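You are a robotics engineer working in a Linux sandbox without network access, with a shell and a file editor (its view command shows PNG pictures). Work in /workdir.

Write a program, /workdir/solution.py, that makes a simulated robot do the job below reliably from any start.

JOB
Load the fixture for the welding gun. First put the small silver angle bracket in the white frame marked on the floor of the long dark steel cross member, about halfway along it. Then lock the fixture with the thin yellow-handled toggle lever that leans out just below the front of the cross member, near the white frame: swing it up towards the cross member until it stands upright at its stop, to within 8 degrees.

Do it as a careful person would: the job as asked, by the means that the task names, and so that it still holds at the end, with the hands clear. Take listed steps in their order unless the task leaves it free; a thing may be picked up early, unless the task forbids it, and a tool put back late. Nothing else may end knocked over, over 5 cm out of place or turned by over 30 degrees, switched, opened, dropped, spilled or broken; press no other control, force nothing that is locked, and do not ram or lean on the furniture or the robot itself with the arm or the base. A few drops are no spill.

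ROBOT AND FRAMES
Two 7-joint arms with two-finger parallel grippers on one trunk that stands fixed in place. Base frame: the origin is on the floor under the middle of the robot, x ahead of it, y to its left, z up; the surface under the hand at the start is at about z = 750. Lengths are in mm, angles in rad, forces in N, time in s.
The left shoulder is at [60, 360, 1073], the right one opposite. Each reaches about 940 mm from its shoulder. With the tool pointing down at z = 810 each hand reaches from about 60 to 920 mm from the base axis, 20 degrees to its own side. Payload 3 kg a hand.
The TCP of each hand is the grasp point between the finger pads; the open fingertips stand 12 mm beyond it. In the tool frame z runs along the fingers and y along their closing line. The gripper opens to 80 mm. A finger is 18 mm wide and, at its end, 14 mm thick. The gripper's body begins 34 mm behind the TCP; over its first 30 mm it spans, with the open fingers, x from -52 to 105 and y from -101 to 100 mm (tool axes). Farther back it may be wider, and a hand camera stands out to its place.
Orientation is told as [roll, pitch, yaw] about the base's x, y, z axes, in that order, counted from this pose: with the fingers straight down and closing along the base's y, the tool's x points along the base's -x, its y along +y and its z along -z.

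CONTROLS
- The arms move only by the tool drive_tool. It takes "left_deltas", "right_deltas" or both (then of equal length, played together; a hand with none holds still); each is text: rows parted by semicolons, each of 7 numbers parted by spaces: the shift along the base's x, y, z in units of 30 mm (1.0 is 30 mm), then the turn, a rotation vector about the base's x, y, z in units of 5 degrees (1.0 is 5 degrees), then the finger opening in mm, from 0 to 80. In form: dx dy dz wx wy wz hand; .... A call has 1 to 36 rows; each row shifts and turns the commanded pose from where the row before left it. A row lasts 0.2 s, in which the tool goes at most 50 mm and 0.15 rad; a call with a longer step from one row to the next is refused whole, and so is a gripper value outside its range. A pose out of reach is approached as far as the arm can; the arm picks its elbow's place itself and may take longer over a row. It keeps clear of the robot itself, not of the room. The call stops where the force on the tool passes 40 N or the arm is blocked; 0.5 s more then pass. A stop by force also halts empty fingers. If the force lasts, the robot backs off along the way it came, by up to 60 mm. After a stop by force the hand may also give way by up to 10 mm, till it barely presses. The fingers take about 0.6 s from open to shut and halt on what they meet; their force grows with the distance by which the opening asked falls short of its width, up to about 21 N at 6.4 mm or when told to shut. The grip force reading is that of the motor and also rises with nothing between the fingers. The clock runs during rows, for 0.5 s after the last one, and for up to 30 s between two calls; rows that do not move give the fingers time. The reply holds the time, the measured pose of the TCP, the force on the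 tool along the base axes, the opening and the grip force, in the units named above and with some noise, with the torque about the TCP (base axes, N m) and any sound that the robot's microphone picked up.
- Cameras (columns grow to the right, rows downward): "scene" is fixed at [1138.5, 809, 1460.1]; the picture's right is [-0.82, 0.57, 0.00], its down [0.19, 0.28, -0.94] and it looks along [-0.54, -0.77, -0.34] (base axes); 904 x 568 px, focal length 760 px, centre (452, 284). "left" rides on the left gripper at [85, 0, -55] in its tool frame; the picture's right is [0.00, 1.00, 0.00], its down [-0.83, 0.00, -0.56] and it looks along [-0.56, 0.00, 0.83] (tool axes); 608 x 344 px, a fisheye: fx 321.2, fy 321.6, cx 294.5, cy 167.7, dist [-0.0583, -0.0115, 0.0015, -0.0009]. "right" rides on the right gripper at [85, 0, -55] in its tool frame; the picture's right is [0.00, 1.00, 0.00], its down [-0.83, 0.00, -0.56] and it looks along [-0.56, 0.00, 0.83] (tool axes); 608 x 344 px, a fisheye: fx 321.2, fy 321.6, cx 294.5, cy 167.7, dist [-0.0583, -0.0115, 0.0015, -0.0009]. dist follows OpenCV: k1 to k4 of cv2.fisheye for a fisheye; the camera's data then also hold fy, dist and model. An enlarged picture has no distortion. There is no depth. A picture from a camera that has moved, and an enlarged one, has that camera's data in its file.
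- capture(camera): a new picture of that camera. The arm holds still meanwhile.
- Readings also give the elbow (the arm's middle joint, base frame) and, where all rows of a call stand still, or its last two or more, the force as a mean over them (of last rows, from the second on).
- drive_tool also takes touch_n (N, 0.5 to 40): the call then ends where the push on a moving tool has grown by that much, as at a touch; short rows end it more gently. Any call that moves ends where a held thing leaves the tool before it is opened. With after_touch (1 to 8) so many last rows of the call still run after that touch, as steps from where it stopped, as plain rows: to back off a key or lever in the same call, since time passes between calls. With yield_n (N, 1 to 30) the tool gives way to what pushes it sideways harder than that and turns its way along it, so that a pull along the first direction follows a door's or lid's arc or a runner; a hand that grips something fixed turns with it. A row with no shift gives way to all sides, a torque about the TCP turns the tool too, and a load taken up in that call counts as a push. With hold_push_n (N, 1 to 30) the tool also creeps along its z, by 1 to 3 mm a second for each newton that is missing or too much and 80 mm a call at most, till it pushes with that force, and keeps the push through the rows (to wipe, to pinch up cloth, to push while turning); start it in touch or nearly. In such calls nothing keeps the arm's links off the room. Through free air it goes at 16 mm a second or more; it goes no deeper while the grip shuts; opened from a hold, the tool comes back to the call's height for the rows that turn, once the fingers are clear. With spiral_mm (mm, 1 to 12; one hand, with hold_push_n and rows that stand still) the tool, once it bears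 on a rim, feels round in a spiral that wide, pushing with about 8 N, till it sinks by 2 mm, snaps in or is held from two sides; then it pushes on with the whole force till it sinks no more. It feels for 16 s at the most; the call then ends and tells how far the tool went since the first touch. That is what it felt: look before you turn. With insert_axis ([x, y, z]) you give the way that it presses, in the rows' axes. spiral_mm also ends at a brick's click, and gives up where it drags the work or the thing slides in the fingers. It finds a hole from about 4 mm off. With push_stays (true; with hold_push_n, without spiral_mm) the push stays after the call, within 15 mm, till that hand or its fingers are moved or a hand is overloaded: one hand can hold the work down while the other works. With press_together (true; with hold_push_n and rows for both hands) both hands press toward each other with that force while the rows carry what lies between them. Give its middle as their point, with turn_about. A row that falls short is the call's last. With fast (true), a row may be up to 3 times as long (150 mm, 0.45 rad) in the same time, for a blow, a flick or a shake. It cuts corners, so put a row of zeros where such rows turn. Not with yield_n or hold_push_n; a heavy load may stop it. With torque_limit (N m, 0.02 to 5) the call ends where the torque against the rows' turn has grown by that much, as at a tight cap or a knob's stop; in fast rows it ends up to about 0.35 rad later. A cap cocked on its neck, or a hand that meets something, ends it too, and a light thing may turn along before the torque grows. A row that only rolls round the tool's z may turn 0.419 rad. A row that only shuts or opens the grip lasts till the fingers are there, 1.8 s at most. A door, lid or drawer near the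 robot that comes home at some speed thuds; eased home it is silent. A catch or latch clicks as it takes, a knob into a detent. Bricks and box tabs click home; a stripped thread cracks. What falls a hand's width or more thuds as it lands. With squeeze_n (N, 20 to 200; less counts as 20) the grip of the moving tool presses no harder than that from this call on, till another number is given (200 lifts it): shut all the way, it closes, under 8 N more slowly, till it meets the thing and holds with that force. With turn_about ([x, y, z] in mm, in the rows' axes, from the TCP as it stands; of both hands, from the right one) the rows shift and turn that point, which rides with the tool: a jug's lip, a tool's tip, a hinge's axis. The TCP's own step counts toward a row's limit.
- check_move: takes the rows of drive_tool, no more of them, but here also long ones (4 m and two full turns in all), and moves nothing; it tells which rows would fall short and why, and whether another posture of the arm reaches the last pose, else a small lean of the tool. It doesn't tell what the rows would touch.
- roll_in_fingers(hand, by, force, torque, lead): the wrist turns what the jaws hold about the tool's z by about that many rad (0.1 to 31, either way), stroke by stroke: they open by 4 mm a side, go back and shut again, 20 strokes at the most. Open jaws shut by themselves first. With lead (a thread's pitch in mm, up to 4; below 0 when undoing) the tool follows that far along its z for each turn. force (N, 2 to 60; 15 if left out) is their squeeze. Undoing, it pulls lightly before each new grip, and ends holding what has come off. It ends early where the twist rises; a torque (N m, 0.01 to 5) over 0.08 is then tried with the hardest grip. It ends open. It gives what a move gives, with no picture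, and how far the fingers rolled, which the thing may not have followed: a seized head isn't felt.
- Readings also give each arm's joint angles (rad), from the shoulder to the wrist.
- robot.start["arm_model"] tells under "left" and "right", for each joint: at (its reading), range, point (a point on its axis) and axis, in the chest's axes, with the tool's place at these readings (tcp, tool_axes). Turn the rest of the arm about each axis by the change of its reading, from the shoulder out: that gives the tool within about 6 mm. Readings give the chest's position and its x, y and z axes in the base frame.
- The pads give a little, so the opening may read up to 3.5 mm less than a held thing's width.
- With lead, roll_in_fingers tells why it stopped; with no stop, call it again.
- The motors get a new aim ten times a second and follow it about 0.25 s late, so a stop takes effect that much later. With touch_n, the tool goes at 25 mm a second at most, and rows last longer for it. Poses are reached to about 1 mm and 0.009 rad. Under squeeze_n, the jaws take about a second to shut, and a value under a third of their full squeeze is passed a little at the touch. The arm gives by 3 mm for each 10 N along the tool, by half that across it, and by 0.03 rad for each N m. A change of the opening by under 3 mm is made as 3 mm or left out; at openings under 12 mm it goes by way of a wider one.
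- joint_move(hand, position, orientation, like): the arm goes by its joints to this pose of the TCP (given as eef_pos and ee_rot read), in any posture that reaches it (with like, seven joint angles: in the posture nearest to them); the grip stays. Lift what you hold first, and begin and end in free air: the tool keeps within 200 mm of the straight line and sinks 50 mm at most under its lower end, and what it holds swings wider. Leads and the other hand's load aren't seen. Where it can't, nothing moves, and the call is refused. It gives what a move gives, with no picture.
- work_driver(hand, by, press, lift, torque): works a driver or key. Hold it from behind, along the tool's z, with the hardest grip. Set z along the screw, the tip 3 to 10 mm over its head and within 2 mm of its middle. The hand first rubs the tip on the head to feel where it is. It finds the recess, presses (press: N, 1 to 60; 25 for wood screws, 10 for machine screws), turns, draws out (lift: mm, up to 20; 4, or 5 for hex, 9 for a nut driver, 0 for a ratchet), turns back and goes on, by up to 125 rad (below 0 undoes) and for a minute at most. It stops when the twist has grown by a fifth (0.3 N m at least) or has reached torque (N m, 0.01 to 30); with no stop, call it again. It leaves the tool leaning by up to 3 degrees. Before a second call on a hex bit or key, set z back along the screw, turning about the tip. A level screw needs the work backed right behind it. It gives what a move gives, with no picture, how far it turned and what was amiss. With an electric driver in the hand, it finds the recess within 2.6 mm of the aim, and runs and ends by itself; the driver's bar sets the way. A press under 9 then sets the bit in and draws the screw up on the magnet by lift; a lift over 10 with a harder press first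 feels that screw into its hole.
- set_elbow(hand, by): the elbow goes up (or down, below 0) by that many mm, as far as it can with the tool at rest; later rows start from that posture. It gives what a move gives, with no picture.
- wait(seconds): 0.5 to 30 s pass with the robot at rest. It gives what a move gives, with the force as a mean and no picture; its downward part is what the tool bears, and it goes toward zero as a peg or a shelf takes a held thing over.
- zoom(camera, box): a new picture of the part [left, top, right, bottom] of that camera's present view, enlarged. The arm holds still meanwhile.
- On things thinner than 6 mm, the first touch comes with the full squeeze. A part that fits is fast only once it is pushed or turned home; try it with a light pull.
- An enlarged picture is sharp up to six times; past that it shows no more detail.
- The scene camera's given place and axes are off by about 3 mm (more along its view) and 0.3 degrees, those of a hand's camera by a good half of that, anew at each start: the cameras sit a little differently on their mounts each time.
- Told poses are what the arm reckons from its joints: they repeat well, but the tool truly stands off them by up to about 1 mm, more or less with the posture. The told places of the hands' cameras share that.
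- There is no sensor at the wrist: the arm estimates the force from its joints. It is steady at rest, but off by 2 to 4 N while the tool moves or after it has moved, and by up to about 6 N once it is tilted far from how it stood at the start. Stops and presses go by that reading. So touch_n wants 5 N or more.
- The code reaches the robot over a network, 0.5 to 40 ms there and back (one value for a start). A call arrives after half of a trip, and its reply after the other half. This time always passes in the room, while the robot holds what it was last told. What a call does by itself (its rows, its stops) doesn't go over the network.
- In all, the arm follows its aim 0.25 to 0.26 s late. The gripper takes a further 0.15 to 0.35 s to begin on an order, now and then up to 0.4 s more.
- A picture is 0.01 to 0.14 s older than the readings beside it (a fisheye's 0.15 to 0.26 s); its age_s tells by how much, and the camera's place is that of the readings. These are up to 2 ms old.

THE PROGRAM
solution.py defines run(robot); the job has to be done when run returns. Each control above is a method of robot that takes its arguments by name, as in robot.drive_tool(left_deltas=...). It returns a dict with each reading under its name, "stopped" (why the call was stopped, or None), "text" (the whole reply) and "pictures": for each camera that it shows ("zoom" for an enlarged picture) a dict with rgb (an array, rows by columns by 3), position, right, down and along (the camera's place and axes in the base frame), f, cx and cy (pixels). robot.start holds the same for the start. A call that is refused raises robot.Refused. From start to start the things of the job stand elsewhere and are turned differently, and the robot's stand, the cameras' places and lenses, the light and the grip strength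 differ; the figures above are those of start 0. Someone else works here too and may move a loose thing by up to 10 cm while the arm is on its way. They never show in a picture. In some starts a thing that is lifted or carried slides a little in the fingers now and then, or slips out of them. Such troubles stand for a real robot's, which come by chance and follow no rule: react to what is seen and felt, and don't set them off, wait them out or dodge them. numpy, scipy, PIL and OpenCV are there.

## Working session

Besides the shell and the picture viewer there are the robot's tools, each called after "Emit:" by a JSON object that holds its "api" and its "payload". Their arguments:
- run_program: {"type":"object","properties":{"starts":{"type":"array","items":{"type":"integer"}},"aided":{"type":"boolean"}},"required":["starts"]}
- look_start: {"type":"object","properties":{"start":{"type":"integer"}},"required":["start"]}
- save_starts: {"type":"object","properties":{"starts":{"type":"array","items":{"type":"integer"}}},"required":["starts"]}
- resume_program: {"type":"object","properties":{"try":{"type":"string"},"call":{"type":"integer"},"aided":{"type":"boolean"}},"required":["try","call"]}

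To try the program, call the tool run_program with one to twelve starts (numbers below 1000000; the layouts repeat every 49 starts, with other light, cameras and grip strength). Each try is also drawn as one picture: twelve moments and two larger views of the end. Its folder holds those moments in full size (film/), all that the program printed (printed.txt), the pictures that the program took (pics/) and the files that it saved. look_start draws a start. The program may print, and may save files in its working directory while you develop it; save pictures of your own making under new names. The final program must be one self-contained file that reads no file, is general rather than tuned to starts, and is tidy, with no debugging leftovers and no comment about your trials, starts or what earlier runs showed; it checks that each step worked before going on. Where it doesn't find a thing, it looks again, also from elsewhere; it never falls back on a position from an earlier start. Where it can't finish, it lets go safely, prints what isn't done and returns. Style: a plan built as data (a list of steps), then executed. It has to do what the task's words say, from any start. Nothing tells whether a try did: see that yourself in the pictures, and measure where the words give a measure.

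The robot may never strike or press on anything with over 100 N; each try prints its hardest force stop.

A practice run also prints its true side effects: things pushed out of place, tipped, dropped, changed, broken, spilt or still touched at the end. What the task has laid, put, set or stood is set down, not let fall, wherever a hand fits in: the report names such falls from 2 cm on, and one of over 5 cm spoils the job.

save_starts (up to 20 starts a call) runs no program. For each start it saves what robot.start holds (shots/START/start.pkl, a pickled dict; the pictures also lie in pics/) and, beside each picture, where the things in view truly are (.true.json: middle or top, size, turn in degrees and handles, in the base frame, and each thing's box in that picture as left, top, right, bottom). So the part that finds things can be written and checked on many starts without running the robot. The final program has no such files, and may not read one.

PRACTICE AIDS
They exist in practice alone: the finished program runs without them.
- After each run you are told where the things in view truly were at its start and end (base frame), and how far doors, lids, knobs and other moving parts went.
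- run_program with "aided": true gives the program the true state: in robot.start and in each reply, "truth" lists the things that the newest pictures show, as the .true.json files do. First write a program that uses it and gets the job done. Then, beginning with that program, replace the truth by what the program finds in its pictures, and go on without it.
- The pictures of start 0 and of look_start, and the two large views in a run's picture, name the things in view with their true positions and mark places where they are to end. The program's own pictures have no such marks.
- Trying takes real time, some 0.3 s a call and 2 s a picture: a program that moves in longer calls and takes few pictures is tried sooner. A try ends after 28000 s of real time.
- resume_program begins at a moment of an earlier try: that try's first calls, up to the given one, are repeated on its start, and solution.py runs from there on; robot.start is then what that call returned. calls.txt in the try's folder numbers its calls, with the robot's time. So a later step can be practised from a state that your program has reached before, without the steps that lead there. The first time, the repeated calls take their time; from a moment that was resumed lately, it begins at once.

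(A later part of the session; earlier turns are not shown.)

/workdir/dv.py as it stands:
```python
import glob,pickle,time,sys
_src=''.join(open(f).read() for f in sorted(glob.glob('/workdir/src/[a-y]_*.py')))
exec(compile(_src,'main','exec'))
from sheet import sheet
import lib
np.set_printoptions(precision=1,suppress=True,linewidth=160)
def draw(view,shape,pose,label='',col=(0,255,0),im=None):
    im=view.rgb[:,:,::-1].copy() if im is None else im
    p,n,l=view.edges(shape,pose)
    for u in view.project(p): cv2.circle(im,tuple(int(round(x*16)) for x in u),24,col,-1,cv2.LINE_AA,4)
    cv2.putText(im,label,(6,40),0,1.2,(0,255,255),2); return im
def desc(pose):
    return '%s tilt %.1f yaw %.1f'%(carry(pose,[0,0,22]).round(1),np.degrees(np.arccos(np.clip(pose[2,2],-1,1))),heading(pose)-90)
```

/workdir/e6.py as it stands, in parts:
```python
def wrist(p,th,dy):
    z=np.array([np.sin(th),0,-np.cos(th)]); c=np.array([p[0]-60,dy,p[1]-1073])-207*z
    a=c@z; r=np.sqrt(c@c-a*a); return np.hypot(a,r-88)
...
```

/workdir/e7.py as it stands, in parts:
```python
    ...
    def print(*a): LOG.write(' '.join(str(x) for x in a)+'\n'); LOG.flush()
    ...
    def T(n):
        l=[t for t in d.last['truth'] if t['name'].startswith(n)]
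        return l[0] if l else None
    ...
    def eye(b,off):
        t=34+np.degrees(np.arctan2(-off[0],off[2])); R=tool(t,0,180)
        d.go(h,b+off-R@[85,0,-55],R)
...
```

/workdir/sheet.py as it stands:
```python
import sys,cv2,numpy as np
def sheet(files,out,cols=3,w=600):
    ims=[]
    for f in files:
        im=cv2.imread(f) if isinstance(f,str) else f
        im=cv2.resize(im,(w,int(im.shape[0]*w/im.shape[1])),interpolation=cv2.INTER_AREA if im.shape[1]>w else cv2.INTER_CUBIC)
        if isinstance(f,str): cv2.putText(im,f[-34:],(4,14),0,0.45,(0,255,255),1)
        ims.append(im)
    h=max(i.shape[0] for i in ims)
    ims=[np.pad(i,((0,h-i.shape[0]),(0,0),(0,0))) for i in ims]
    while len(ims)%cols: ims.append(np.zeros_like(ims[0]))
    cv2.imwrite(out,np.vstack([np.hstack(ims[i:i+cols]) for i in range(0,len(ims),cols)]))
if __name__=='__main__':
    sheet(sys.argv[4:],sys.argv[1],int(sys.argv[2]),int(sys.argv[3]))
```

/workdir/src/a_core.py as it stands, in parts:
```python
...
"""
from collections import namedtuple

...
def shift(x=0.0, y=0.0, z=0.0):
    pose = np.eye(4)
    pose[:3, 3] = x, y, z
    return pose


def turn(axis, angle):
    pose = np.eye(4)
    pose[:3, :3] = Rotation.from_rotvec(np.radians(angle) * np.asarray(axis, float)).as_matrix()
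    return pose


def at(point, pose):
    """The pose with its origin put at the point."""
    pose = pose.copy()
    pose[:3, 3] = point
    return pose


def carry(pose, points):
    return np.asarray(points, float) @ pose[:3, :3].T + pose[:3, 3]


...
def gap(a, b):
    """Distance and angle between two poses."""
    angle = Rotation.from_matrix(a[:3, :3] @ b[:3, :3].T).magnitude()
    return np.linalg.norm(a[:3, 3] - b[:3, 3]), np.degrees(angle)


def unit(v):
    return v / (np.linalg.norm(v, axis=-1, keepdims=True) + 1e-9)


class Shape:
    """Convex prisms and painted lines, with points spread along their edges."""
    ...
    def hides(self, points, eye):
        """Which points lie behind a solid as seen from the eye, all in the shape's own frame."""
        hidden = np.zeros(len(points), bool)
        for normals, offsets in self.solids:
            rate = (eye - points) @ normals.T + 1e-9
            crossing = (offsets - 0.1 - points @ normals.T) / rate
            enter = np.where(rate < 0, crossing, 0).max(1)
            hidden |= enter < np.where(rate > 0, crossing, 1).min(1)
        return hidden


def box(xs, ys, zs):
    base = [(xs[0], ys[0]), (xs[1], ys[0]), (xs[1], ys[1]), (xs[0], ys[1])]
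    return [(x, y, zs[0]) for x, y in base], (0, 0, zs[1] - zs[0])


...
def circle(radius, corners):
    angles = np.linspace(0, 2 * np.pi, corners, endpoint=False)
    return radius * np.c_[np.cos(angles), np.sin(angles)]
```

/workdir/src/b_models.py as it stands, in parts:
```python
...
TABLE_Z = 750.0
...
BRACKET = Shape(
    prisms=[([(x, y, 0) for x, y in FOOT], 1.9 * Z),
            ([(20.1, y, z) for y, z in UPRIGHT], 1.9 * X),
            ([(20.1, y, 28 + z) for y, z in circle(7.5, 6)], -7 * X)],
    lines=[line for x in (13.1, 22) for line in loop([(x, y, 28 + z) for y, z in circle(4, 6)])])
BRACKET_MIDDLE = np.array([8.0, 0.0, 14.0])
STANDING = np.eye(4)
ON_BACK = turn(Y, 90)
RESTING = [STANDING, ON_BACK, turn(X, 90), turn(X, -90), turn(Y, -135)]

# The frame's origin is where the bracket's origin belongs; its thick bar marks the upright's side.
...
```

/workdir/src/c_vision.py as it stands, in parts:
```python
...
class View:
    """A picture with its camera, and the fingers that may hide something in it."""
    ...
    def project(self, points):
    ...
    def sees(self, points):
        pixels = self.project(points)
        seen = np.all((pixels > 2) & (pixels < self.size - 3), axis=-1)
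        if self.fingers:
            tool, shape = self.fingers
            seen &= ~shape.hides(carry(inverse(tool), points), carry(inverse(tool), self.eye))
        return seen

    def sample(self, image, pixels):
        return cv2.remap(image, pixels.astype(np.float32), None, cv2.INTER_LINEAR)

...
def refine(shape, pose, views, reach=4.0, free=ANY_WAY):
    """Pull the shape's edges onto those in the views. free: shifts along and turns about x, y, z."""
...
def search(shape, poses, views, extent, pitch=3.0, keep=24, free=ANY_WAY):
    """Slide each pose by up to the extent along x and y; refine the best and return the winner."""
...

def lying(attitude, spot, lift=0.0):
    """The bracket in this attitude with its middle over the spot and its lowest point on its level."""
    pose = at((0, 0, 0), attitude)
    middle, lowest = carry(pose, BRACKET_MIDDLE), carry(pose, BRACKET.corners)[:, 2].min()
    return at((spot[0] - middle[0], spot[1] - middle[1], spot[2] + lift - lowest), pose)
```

View /workdir/v/a.png

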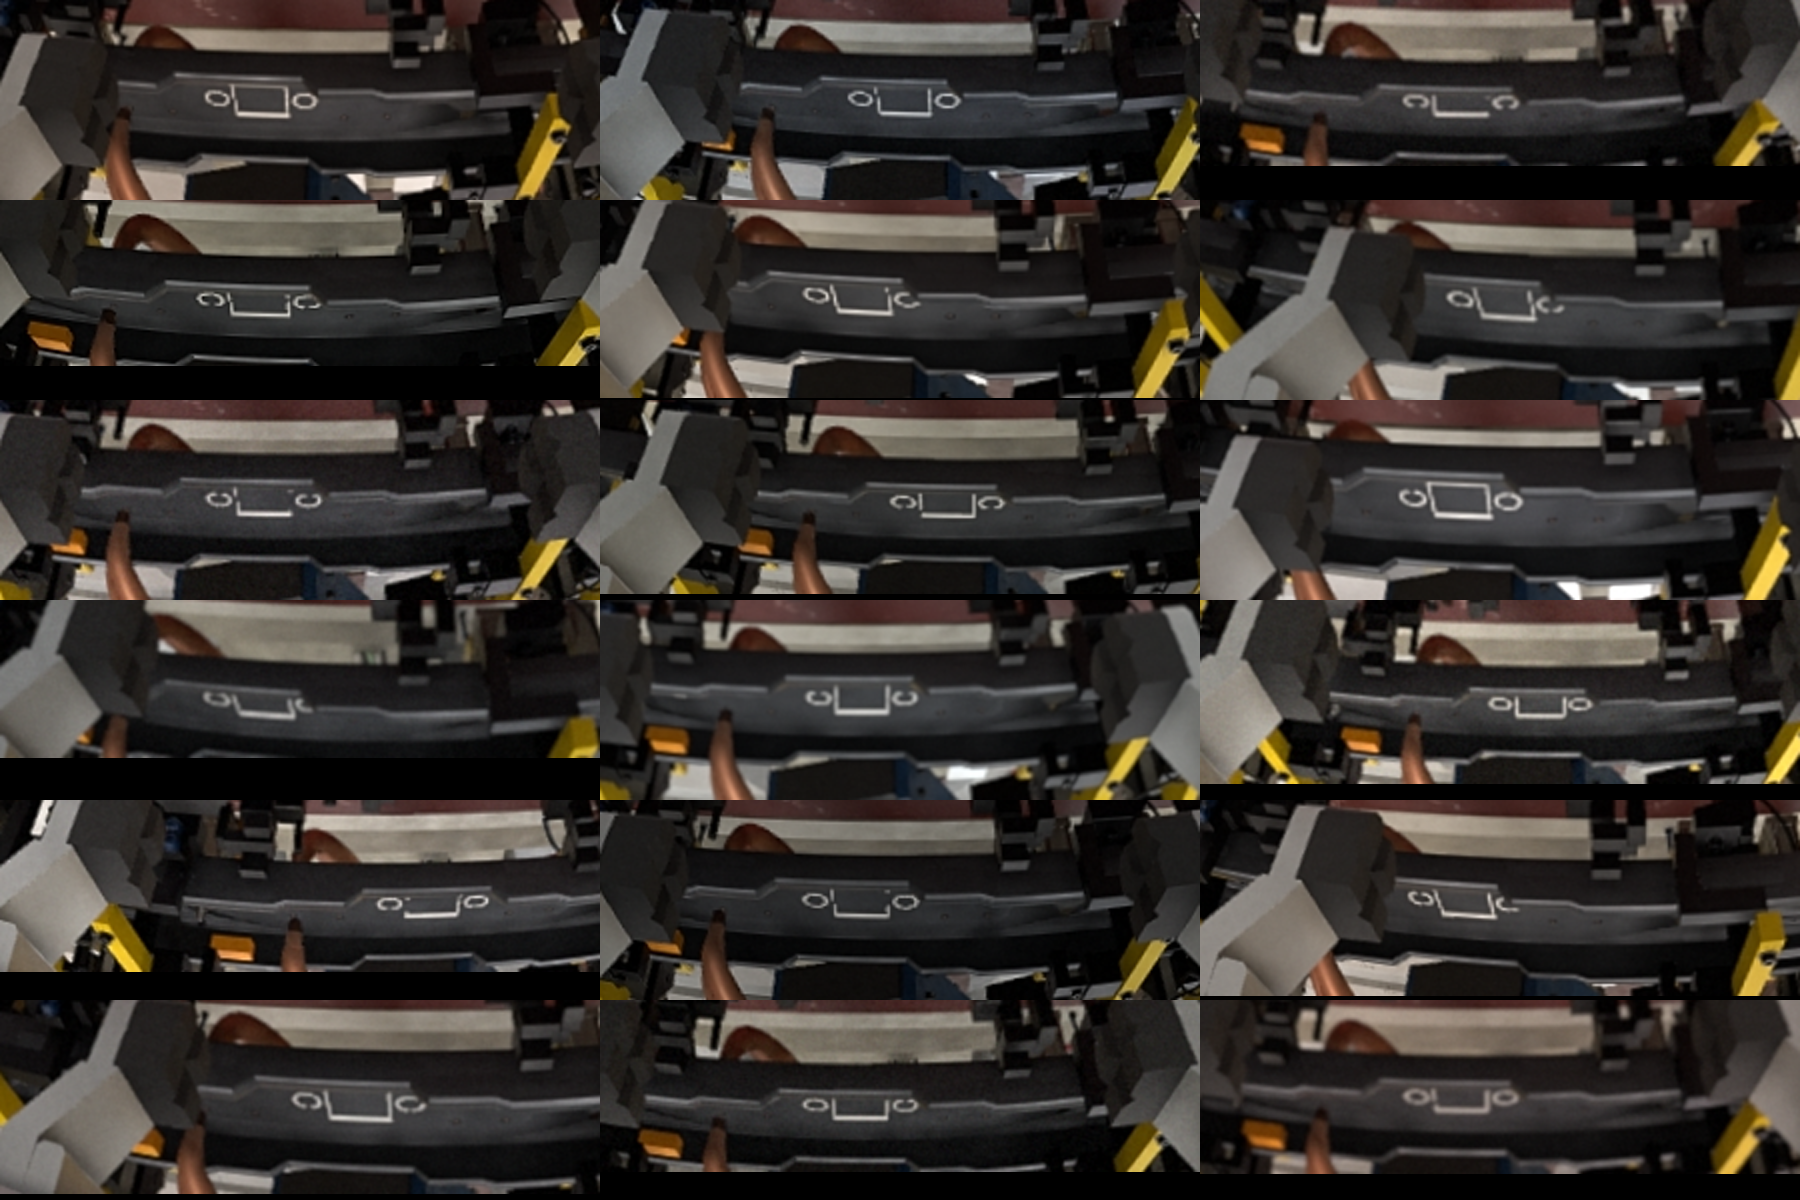

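```bash
cd /workdir && cat >> src/b_models.py <<'E'

# The lever's origin is its pivot; z runs along the handle and y along the pivot's axis.
HANDLE = Shape([box((-5.5, 5.5), (-7.5, 7.5), (20, 68))])
LEVER_FROM_FRAME = np.array([-165.0, -105.0, -90.0])


def fixture_height(x, y):
    """Upper bound of the fixture round the frame, in the frame's own axes."""
    wall = np.where((y > -79) & (y < 51), 33.0, 49.0)
    floor = np.where(np.abs(y + 14) < 115, 0.0, 150.0)
    return np.select([x < -325, x < -88, x < -70, x < 70], [-np.inf, -20.0, wall, floor], 60.0)


DOWN = np.diag([-1.0, 1.0, -1.0, 1.0])
CAMERA_MOUNT = [box((20, 105), (-25, 25), (-75, -34)), box((-52, -20), (-17, 17), (-82, -46))]
WRIST = [box((-42, 42), (-42, 42), (-270, -110))]


@lru_cache(maxsize=None)
def hand_shape(opening, whole=True):
    """Fingers and palm in the tool's frame; whole adds the camera mount and the wrist."""
    parts = [box((-21, 21), (-101, 101), (-110, -34))]
    for side in (-1, 1):
        inner = opening / 2
        parts.append(box((-9, 9), (side * inner, side * (inner + 14)), (-12, 12)))
        link = [(inner, -12), (inner + 14, -8), (inner + 38, -34), (inner + 14, -34)]
        parts.append(([(-9, side * y, z) for y, z in link], 18 * X))
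    return Shape(parts + (CAMERA_MOUNT + WRIST if whole else []))
E
sed -i 's/^from collections import namedtuple/from collections import namedtuple\nfrom functools import lru_cache/' src/a_core.py
cat > t14.py <<'E'
from dv import *
ims=[]
D=pickle.load(open('runs/011_start5/data.pkl','rb'))
for d in (D[1],D[5],D[4]):
    V=View(d['pic']); T=np.eye(4); T[:3,3],T[:3,:3]=d['tcp']
    ims.append(draw(V,hand_shape(round(d['opening']),False),T)[172:])
sheet(ims,'v/b.png',3,608)
ims=[]
for r in ['011_start%d'%s for s in (1,4,6,9,10,11,13,26)]+['010_start23']:
    D=pickle.load(open(f'runs/{r}/data.pkl','rb')); d=[d for d in D if d['tag']=='survey']
    if not d: continue
    V=View(d[0]['pic']); xs,ys=np.meshgrid(np.arange(700,150,-2.),np.arange(650,-550,-2.),indexing='ij')
    P=np.dstack([xs,ys,xs*0+750]); o=V.sample(V.rgb,V.project(P)); f=cv2.GaussianBlur(o.astype(np.float32),(0,0),0.8); r,g,b=np.moveaxis(f/(f.sum(2,keepdims=True)+20),2,0)
    ims+=[o[:,:,::-1].copy(),cv2.applyColorMap(np.clip((r-g+.1)*640,0,255).astype(np.uint8),cv2.COLORMAP_TURBO),cv2.applyColorMap(np.clip((g-b+.2)*640,0,255).astype(np.uint8),cv2.COLORMAP_TURBO)]
    m=np.abs(xs-500)<100; print(np.percentile((r-g)[m&(np.abs(ys-150)<90)],[1,50]).round(3).tolist(),np.percentile((g-b)[m&(np.abs(ys-150)<90)],[1,50,99]).round(3).tolist(), 'finger',(lambda c:(round((c[0]-c[1])/c.sum(),3),round((c[1]-c[2])/c.sum(),3)))(V.rgb[295:305,95:105].mean((0,1))))
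sheet(ims[:12],'v/a.png',3,600)
a=cv2.imread('v/a.png');b=cv2.imread('v/b.png');cv2.imwrite('v/a.png',np.vstack([a,b[:,:1800]]))
E
python t14.py
```

```text
[0.015, 0.133] [0.005, 0.01, 0.05] finger (np.float64(0.005), np.float64(0.001))
[0.086, 0.143] [0.022, 0.024, 0.052] finger (np.float64(0.013), np.float64(0.02))
[0.108, 0.136] [0.009, 0.013, 0.019] finger (np.float64(0.01), np.float64(0.006))
[0.104, 0.128] [0.014, 0.017, 0.022] finger (np.float64(-0.002), np.float64(0.011))
[0.131, 0.151] [0.022, 0.025, 0.029] finger (np.float64(0.02), np.float64(0.021))
[-0.083, 0.108] [-0.127, 0.008, 0.014] finger (np.float64(-0.012), np.float64(-0.002))
[0.11, 0.133] [0.009, 0.013, 0.018] finger (np.float64(0.007), np.float64(0.009))
[0.012, 0.129] [0.017, 0.02, 0.056] finger (np.float64(0.003), np.float64(0.006))
[0.106, 0.134] [0.002, 0.005, 0.009] finger (np.float64(0.008), np.float64(0.001))
```

View /workdir/v/a.png

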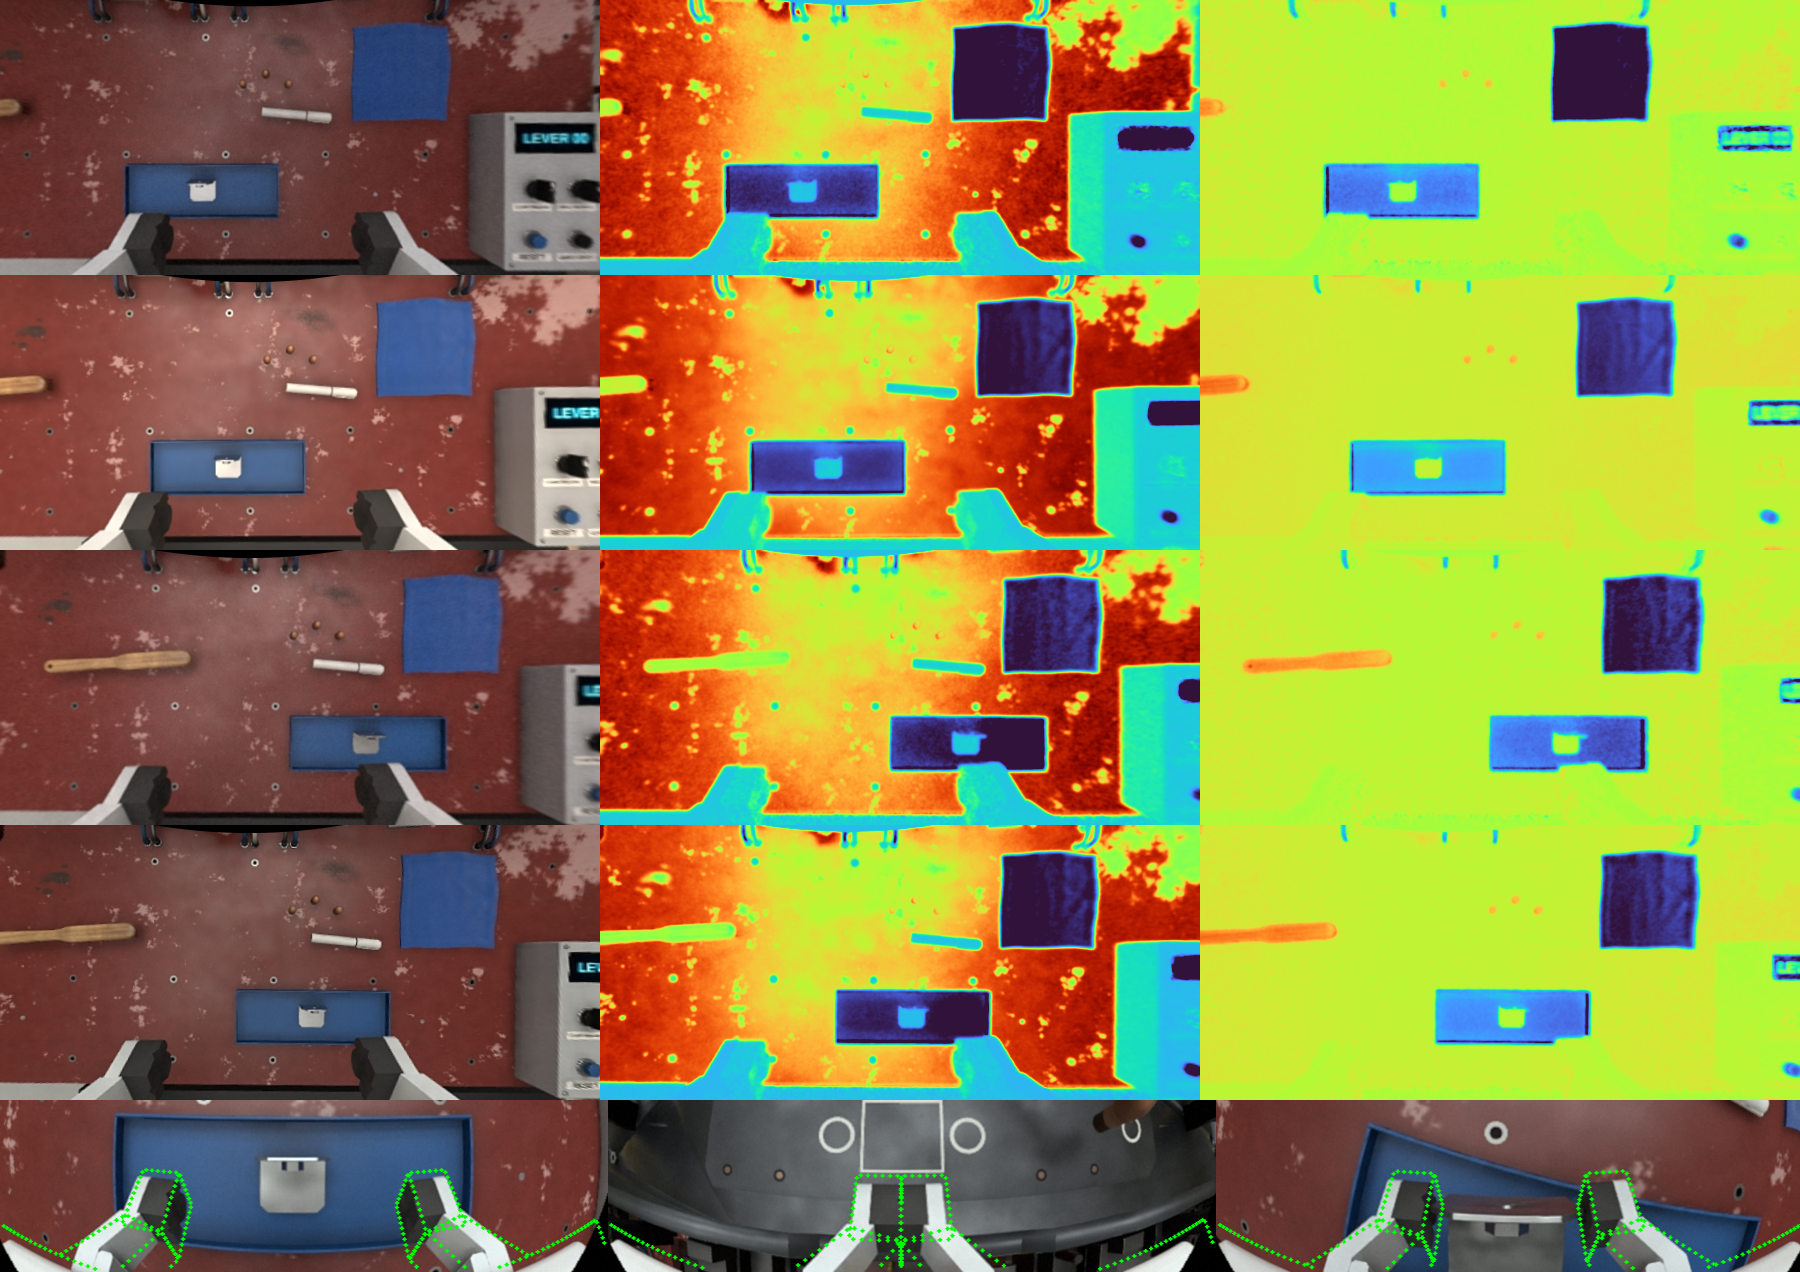

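```bash
cd /workdir && python - <<'E'
s=open('src/a_core.py').read()
s=s.replace('''        return hidden

''','''        return hidden

    def contains(self, points):
        return any(np.all(points @ normals.T < offsets, axis=1).any() for normals, offsets in self.solids)

''',1)
open('src/a_core.py','w').write(s)
s=open('src/c_vision.py').read()
a=s.index('def lying(')
s=s[:a].rstrip()+'\n'
open('src/c_vision.py','w').write(s)
E
cat > src/d_table.py <<'E'


def yellow_only(view):
    red, green, blue = cv2.split(view.rgb.astype(np.float32))
    yellow = (np.minimum(red, 1.25 * green) - blue) / (red + green + blue + 30)
    view.rgb = view.rgb * np.clip((yellow - 0.17) / 0.1, 0, 1)[..., None]
    return view


def lying(attitude, spot):
    """The bracket in this attitude with its middle over the spot and its lowest point level with it."""
    pose = at((0, 0, 0), attitude)
    middle, lowest = carry(pose, BRACKET_MIDDLE), carry(pose, BRACKET.corners)[:, 2].min()
    return at((spot[0] - middle[0], spot[1] - middle[1], spot[2] - lowest), pose)


def find_resting(views, spot, extent=(24, 24)):
    """The bracket near the spot, lying on any of its sides."""
    poses = [lying(turn(Z, yaw) @ rest, spot) for rest in RESTING for yaw in range(0, 360, 10)]
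    fit = search(BRACKET, poses, views, extent)
    return max(fit, refine(BRACKET, fit.pose @ LEGS_SWAPPED, views), key=lambda fit: fit.score)


def find_leaning(views, spot):
    """The bracket near the spot, propped up on something."""
    leans = [turn(axis, angle) for axis in (X, Y, unit(X + Y), unit(X - Y)) for angle in (-25, 25)]
    poses = [lying(turn(Z, yaw) @ lean @ rest, spot)
             for rest in RESTING for lean in leans for yaw in range(0, 360, 15)]
    fit = search(BRACKET, poses, views, (18, 18), keep=60)
    return max(fit, refine(BRACKET, fit.pose @ LEGS_SWAPPED, views), key=lambda fit: fit.score)


def grow(mask, cells):
    disc = cv2.getStructuringElement(cv2.MORPH_ELLIPSE, (2 * cells + 1,) * 2)
    return cv2.dilate(mask.astype(np.uint8), disc) > 0


class TableMap:
    """The table seen from above in square cells, sorted by colour."""

    CELL, CORNER, CELLS = 2.0, np.array([140.0, -640.0]), (270, 640)
    MAP_Z = TABLE_Z + 14

    def __init__(self, view):
        self.view = view
        self.places = self.CORNER + self.CELL * np.dstack(np.indices(self.CELLS))
        points = np.dstack([self.places, np.full(self.CELLS, self.MAP_Z)])
        self.seen = ~grow(~view.sees(points.reshape(-1, 3)).reshape(self.CELLS), 8)
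        colour = cv2.GaussianBlur(view.sample(view.rgb, view.project(points)).astype(np.float32), (0, 0), 0.6)
        red, green, blue = cv2.split(colour / (colour.sum(2, keepdims=True) + 20))
        cast = np.median((green - blue)[self.seen])
        warmth = green - blue - cast
        self.blue = self.seen & (warmth < -0.05) & (red < green)
        self.warm = self.seen & (warmth > 0.03)
        self.grey = self.seen & (np.abs(red - green - cast / 2) < 0.06) & (np.abs(warmth) < 0.03)
        self.trays = np.zeros(self.CELLS, np.uint8)
        for outline in cv2.findContours(grow(self.blue, 1).astype(np.uint8), cv2.RETR_EXTERNAL,
                                        cv2.CHAIN_APPROX_SIMPLE)[0]:
            if cv2.contourArea(outline) * self.CELL ** 2 > 8000:
                cv2.fillConvexPoly(self.trays, cv2.convexHull(outline), 1)
        self.trays = self.trays > 0
        self.heights = np.zeros(self.CELLS)

    def cells(self, points):
        index = np.round((points[..., :2] - self.CORNER) / self.CELL).astype(int)
        return np.clip(index, 0, np.array(self.CELLS) - 1)

    def grey_spots(self, first, count=4):
        """Where the bracket may be: patches of grey in a tray, or grey that the first map lacks."""
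        fixed = grow(first.grey & ~first.trays | ~first.seen & ~self.trays, 4)
        amount = cv2.GaussianBlur(self.grey.astype(np.float32), (0, 0), 7)
        bulk = cv2.blur(self.grey.astype(np.float32), (61, 61)) > 0.25
        fresh = cv2.GaussianBlur((self.grey & ~fixed).astype(np.float32), (0, 0), 7)
        weight = np.where(grow(bulk, 10), 0.2 * fresh, fresh + 0.1 * amount)
        for _ in range(count):
            place = self.places.reshape(-1, 2)[weight.argmax()]
            weight[np.linalg.norm(self.places - place, axis=2) < 40] = 0
            yield np.append(place, TABLE_Z + 1.5)

    def measure_heights(self, bracket):
        """Estimate how high everything but the bracket stands; things count as a bit higher than wide."""
        rays = carry(bracket, BRACKET.corners) - self.view.eye
        shadow = self.view.eye + rays * (self.MAP_Z - self.view.eye[2]) / rays[:, 2:]
        own = np.zeros(self.CELLS, np.uint8)
        cv2.fillConvexPoly(own, cv2.convexHull(self.cells(shadow)[:, ::-1].astype(np.int32)), 1)
        things = (self.grey & ~grow(self.trays, 2) | grow(self.warm, 2)) & ~grow(own, 3)
        radii = cv2.distanceTransform(things.astype(np.uint8), cv2.DIST_L2, 3) * self.CELL
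        count, labels = cv2.connectedComponents(things.astype(np.uint8))
        self.heights = np.where(self.trays, np.where(grow(~self.trays, 3), 18.0, 3.0), 0.0)
        for label in range(1, count):
            thing = labels == label
            if thing.sum() * self.CELL ** 2 > 300 or self.warm[thing].sum() > 3:
                self.heights[grow(thing, 1)] = np.clip(2.4 * radii[thing].max(), 24, 110)

    def height(self, points):
        cells = self.cells(points)
        return TABLE_Z + self.heights[cells[..., 0], cells[..., 1]]

    def free_spots(self, near, count=2):
        """Places on the bare table with room round them, not far from the given one."""
        bare = self.seen & (self.heights == 0) & (self.places[..., 0] < 630)
        room = cv2.distanceTransform(bare.astype(np.uint8), cv2.DIST_L2, 5) * self.CELL
        merit = np.minimum(room, 100) - 0.15 * np.linalg.norm(self.places - near, axis=2)
        for _ in range(count):
            place = self.places.reshape(-1, 2)[merit.argmax()]
            merit[np.linalg.norm(self.places - place, axis=2) < 50] = -np.inf
            yield np.append(place, TABLE_Z)
E
python - <<'E'
s=open('/workdir/src/b_models.py').read()
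s=s.replace('''STANDING = np.eye(4)
ON_BACK = turn(Y, 90)
RESTING = [STANDING, ON_BACK, turn(X, 90), turn(X, -90), turn(Y, -135)]
''','''RESTING = [np.eye(4), turn(Y, 90), turn(X, 90), turn(X, -90), turn(Y, -135)]
LEGS_SWAPPED = shift(22) @ turn(unit(Z - X), 180) @ shift(-22)
''')
open('/workdir/src/b_models.py','w').write(s)
E
cat > t15.py <<'E'
from dv import *
def mk(v,key):
    T=np.eye(4); T[:3,3],T[:3,:3]=v['tcp']; return View(v[key],(T,hand_shape(80,False)))
D=pickle.load(open('runs/012_start9/data.pkl','rb'))
first=TableMap(mk(D[0]['views'][0],'pic')); ims=[]
for k,d in enumerate(D):
    t=d['truth']; t0=time.time(); M=TableMap(mk(d['views'][0],'pic')); sp=list(M.grey_spots(first)); t1=time.time()
    f1=find_resting([mk(d['views'][0],'zoom')],sp[0]); t2=time.time()
    V=[mk(d['views'][i],'zoom') for i in (0,3)]
    f=find_resting(V,sp[0]); g=find_leaning(V,sp[0]) if f.share<0.5 else f
    print(k,t['centre'],t['tilt'],t['yaw'],sp[0][:2],'| %.2f'%f1.share,gap(f1.pose,g.pose)[1].round(),'| %.2f'%f.share,'|',desc(g.pose),'%.2f'%g.share,'%.1f %.1f %.1f'%(t1-t0,t2-t1,time.time()-t2))
    if k in (0,1,9,12):
        M.measure_heights(g.pose); im=cv2.applyColorMap(np.clip(np.sqrt(M.heights)*24,0,255).astype(np.uint8),cv2.COLORMAP_TURBO); im[~M.seen]//=2
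        for p in M.free_spots((480,130)): cv2.circle(im,tuple(int(x) for x in M.cells(p)[::-1]),4,(255,255,255),-1)
        ims.append(im[::-1,::-1].copy())
sheet(ims,'v/a.png',2,640)
E
python t15.py
```

```text
0 [320.0, 24.0, 775.0] 0 -90.0 [320.  28.] | 0.76 3.0 | 0.51 | [320.1  24.9 772.9] tilt 2.6 yaw -90.1 0.51 0.3 1.6 3.2
1 [575.0, 112.0, 772.0] 90 -115.0 [576. 112.] | 0.55 178.0 | 0.52 | [574.6 111.8 769. ] tilt 90.3 yaw -114.6 0.52 0.4 1.7 3.0
2 [444.0, 233.0, 772.0] 0 -121.0 [442. 236.] | 0.77 1.0 | 0.56 | [444.8 236.4 764.2] tilt 0.6 yaw -120.4 0.56 0.3 1.2 2.5
3 [440.0, 7.0, 752.0] 135 13.0 [436.  20.] | 0.65 2.0 | 0.54 | [439.8   6.8 748.5] tilt 135.7 yaw 13.5 0.54 0.4 1.7 3.7
4 [473.0, 219.0, 772.0] 90 149.0 [474. 224.] | 0.74 1.0 | 0.52 | [471.  218.9 774.1] tilt 90.9 yaw -210.8 0.52 0.5 2.1 4.0
5 [495.0, 103.0, 772.0] 90 143.0 [494. 106.] | 0.60 4.0 | 0.52 | [493.6 102.8 774.5] tilt 91.1 yaw -217.2 0.52 0.4 2.1 3.9
6 [333.0, 59.0, 775.0] 90 142.0 [336.  60.] | 0.62 0.0 | 0.60 | [332.8  60.5 773.5] tilt 90.4 yaw -217.7 0.60 0.4 1.8 4.0
7 [495.0, 162.0, 772.0] 90 -147.0 [492. 166.] | 0.63 100.0 | 0.40 | [502.7 172.8 741. ] tilt 133.5 yaw -148.7 0.40 0.4 2.1 15.6
8 [485.0, 166.0, 772.0] 90 140.0 [486. 170.] | 0.73 1.0 | 0.57 | [484.7 165.7 771.7] tilt 90.9 yaw -220.5 0.57 0.4 2.0 4.0
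9 [346.0, 12.0, 783.0] 90 173.0 [356.   8.] | 0.71 0.0 | 0.53 | [346.   12.5 782.5] tilt 90.4 yaw -186.6 0.53 0.4 2.1 4.9
10 [510.0, 190.0, 772.0] 90 128.0 [512. 190.] | 0.72 1.0 | 0.52 | [509.3 188.6 774.8] tilt 91.2 yaw -232.2 0.52 0.6 2.9 5.7
11 [532.0, 174.0, 772.0] 90 37.0 [534. 174.] | 0.73 1.0 | 0.63 | [532.7 176.2 767.6] tilt 90.1 yaw 36.7 0.63 0.5 2.6 4.4
12 [402.0, 28.0, 780.0] 90 -7.0 [394.  24.] | 0.49 173.0 | 0.39 | [401.3  28.  779.2] tilt 91.0 yaw -6.9 0.59 0.5 2.0 20.2
13 [546.0, 138.0, 772.0] 90 -37.0 [544. 142.] | 0.73 3.0 | 0.52 | [546.  138.4 769.4] tilt 91.1 yaw -36.7 0.52 0.5 3.3 4.3
14 [503.0, 180.0, 772.0] 90 2.0 [502. 180.] | 0.66 180.0 | 0.57 | [503.  180.  771.6] tilt 90.5 yaw 2.3 0.57 0.5 2.1 5.8
```

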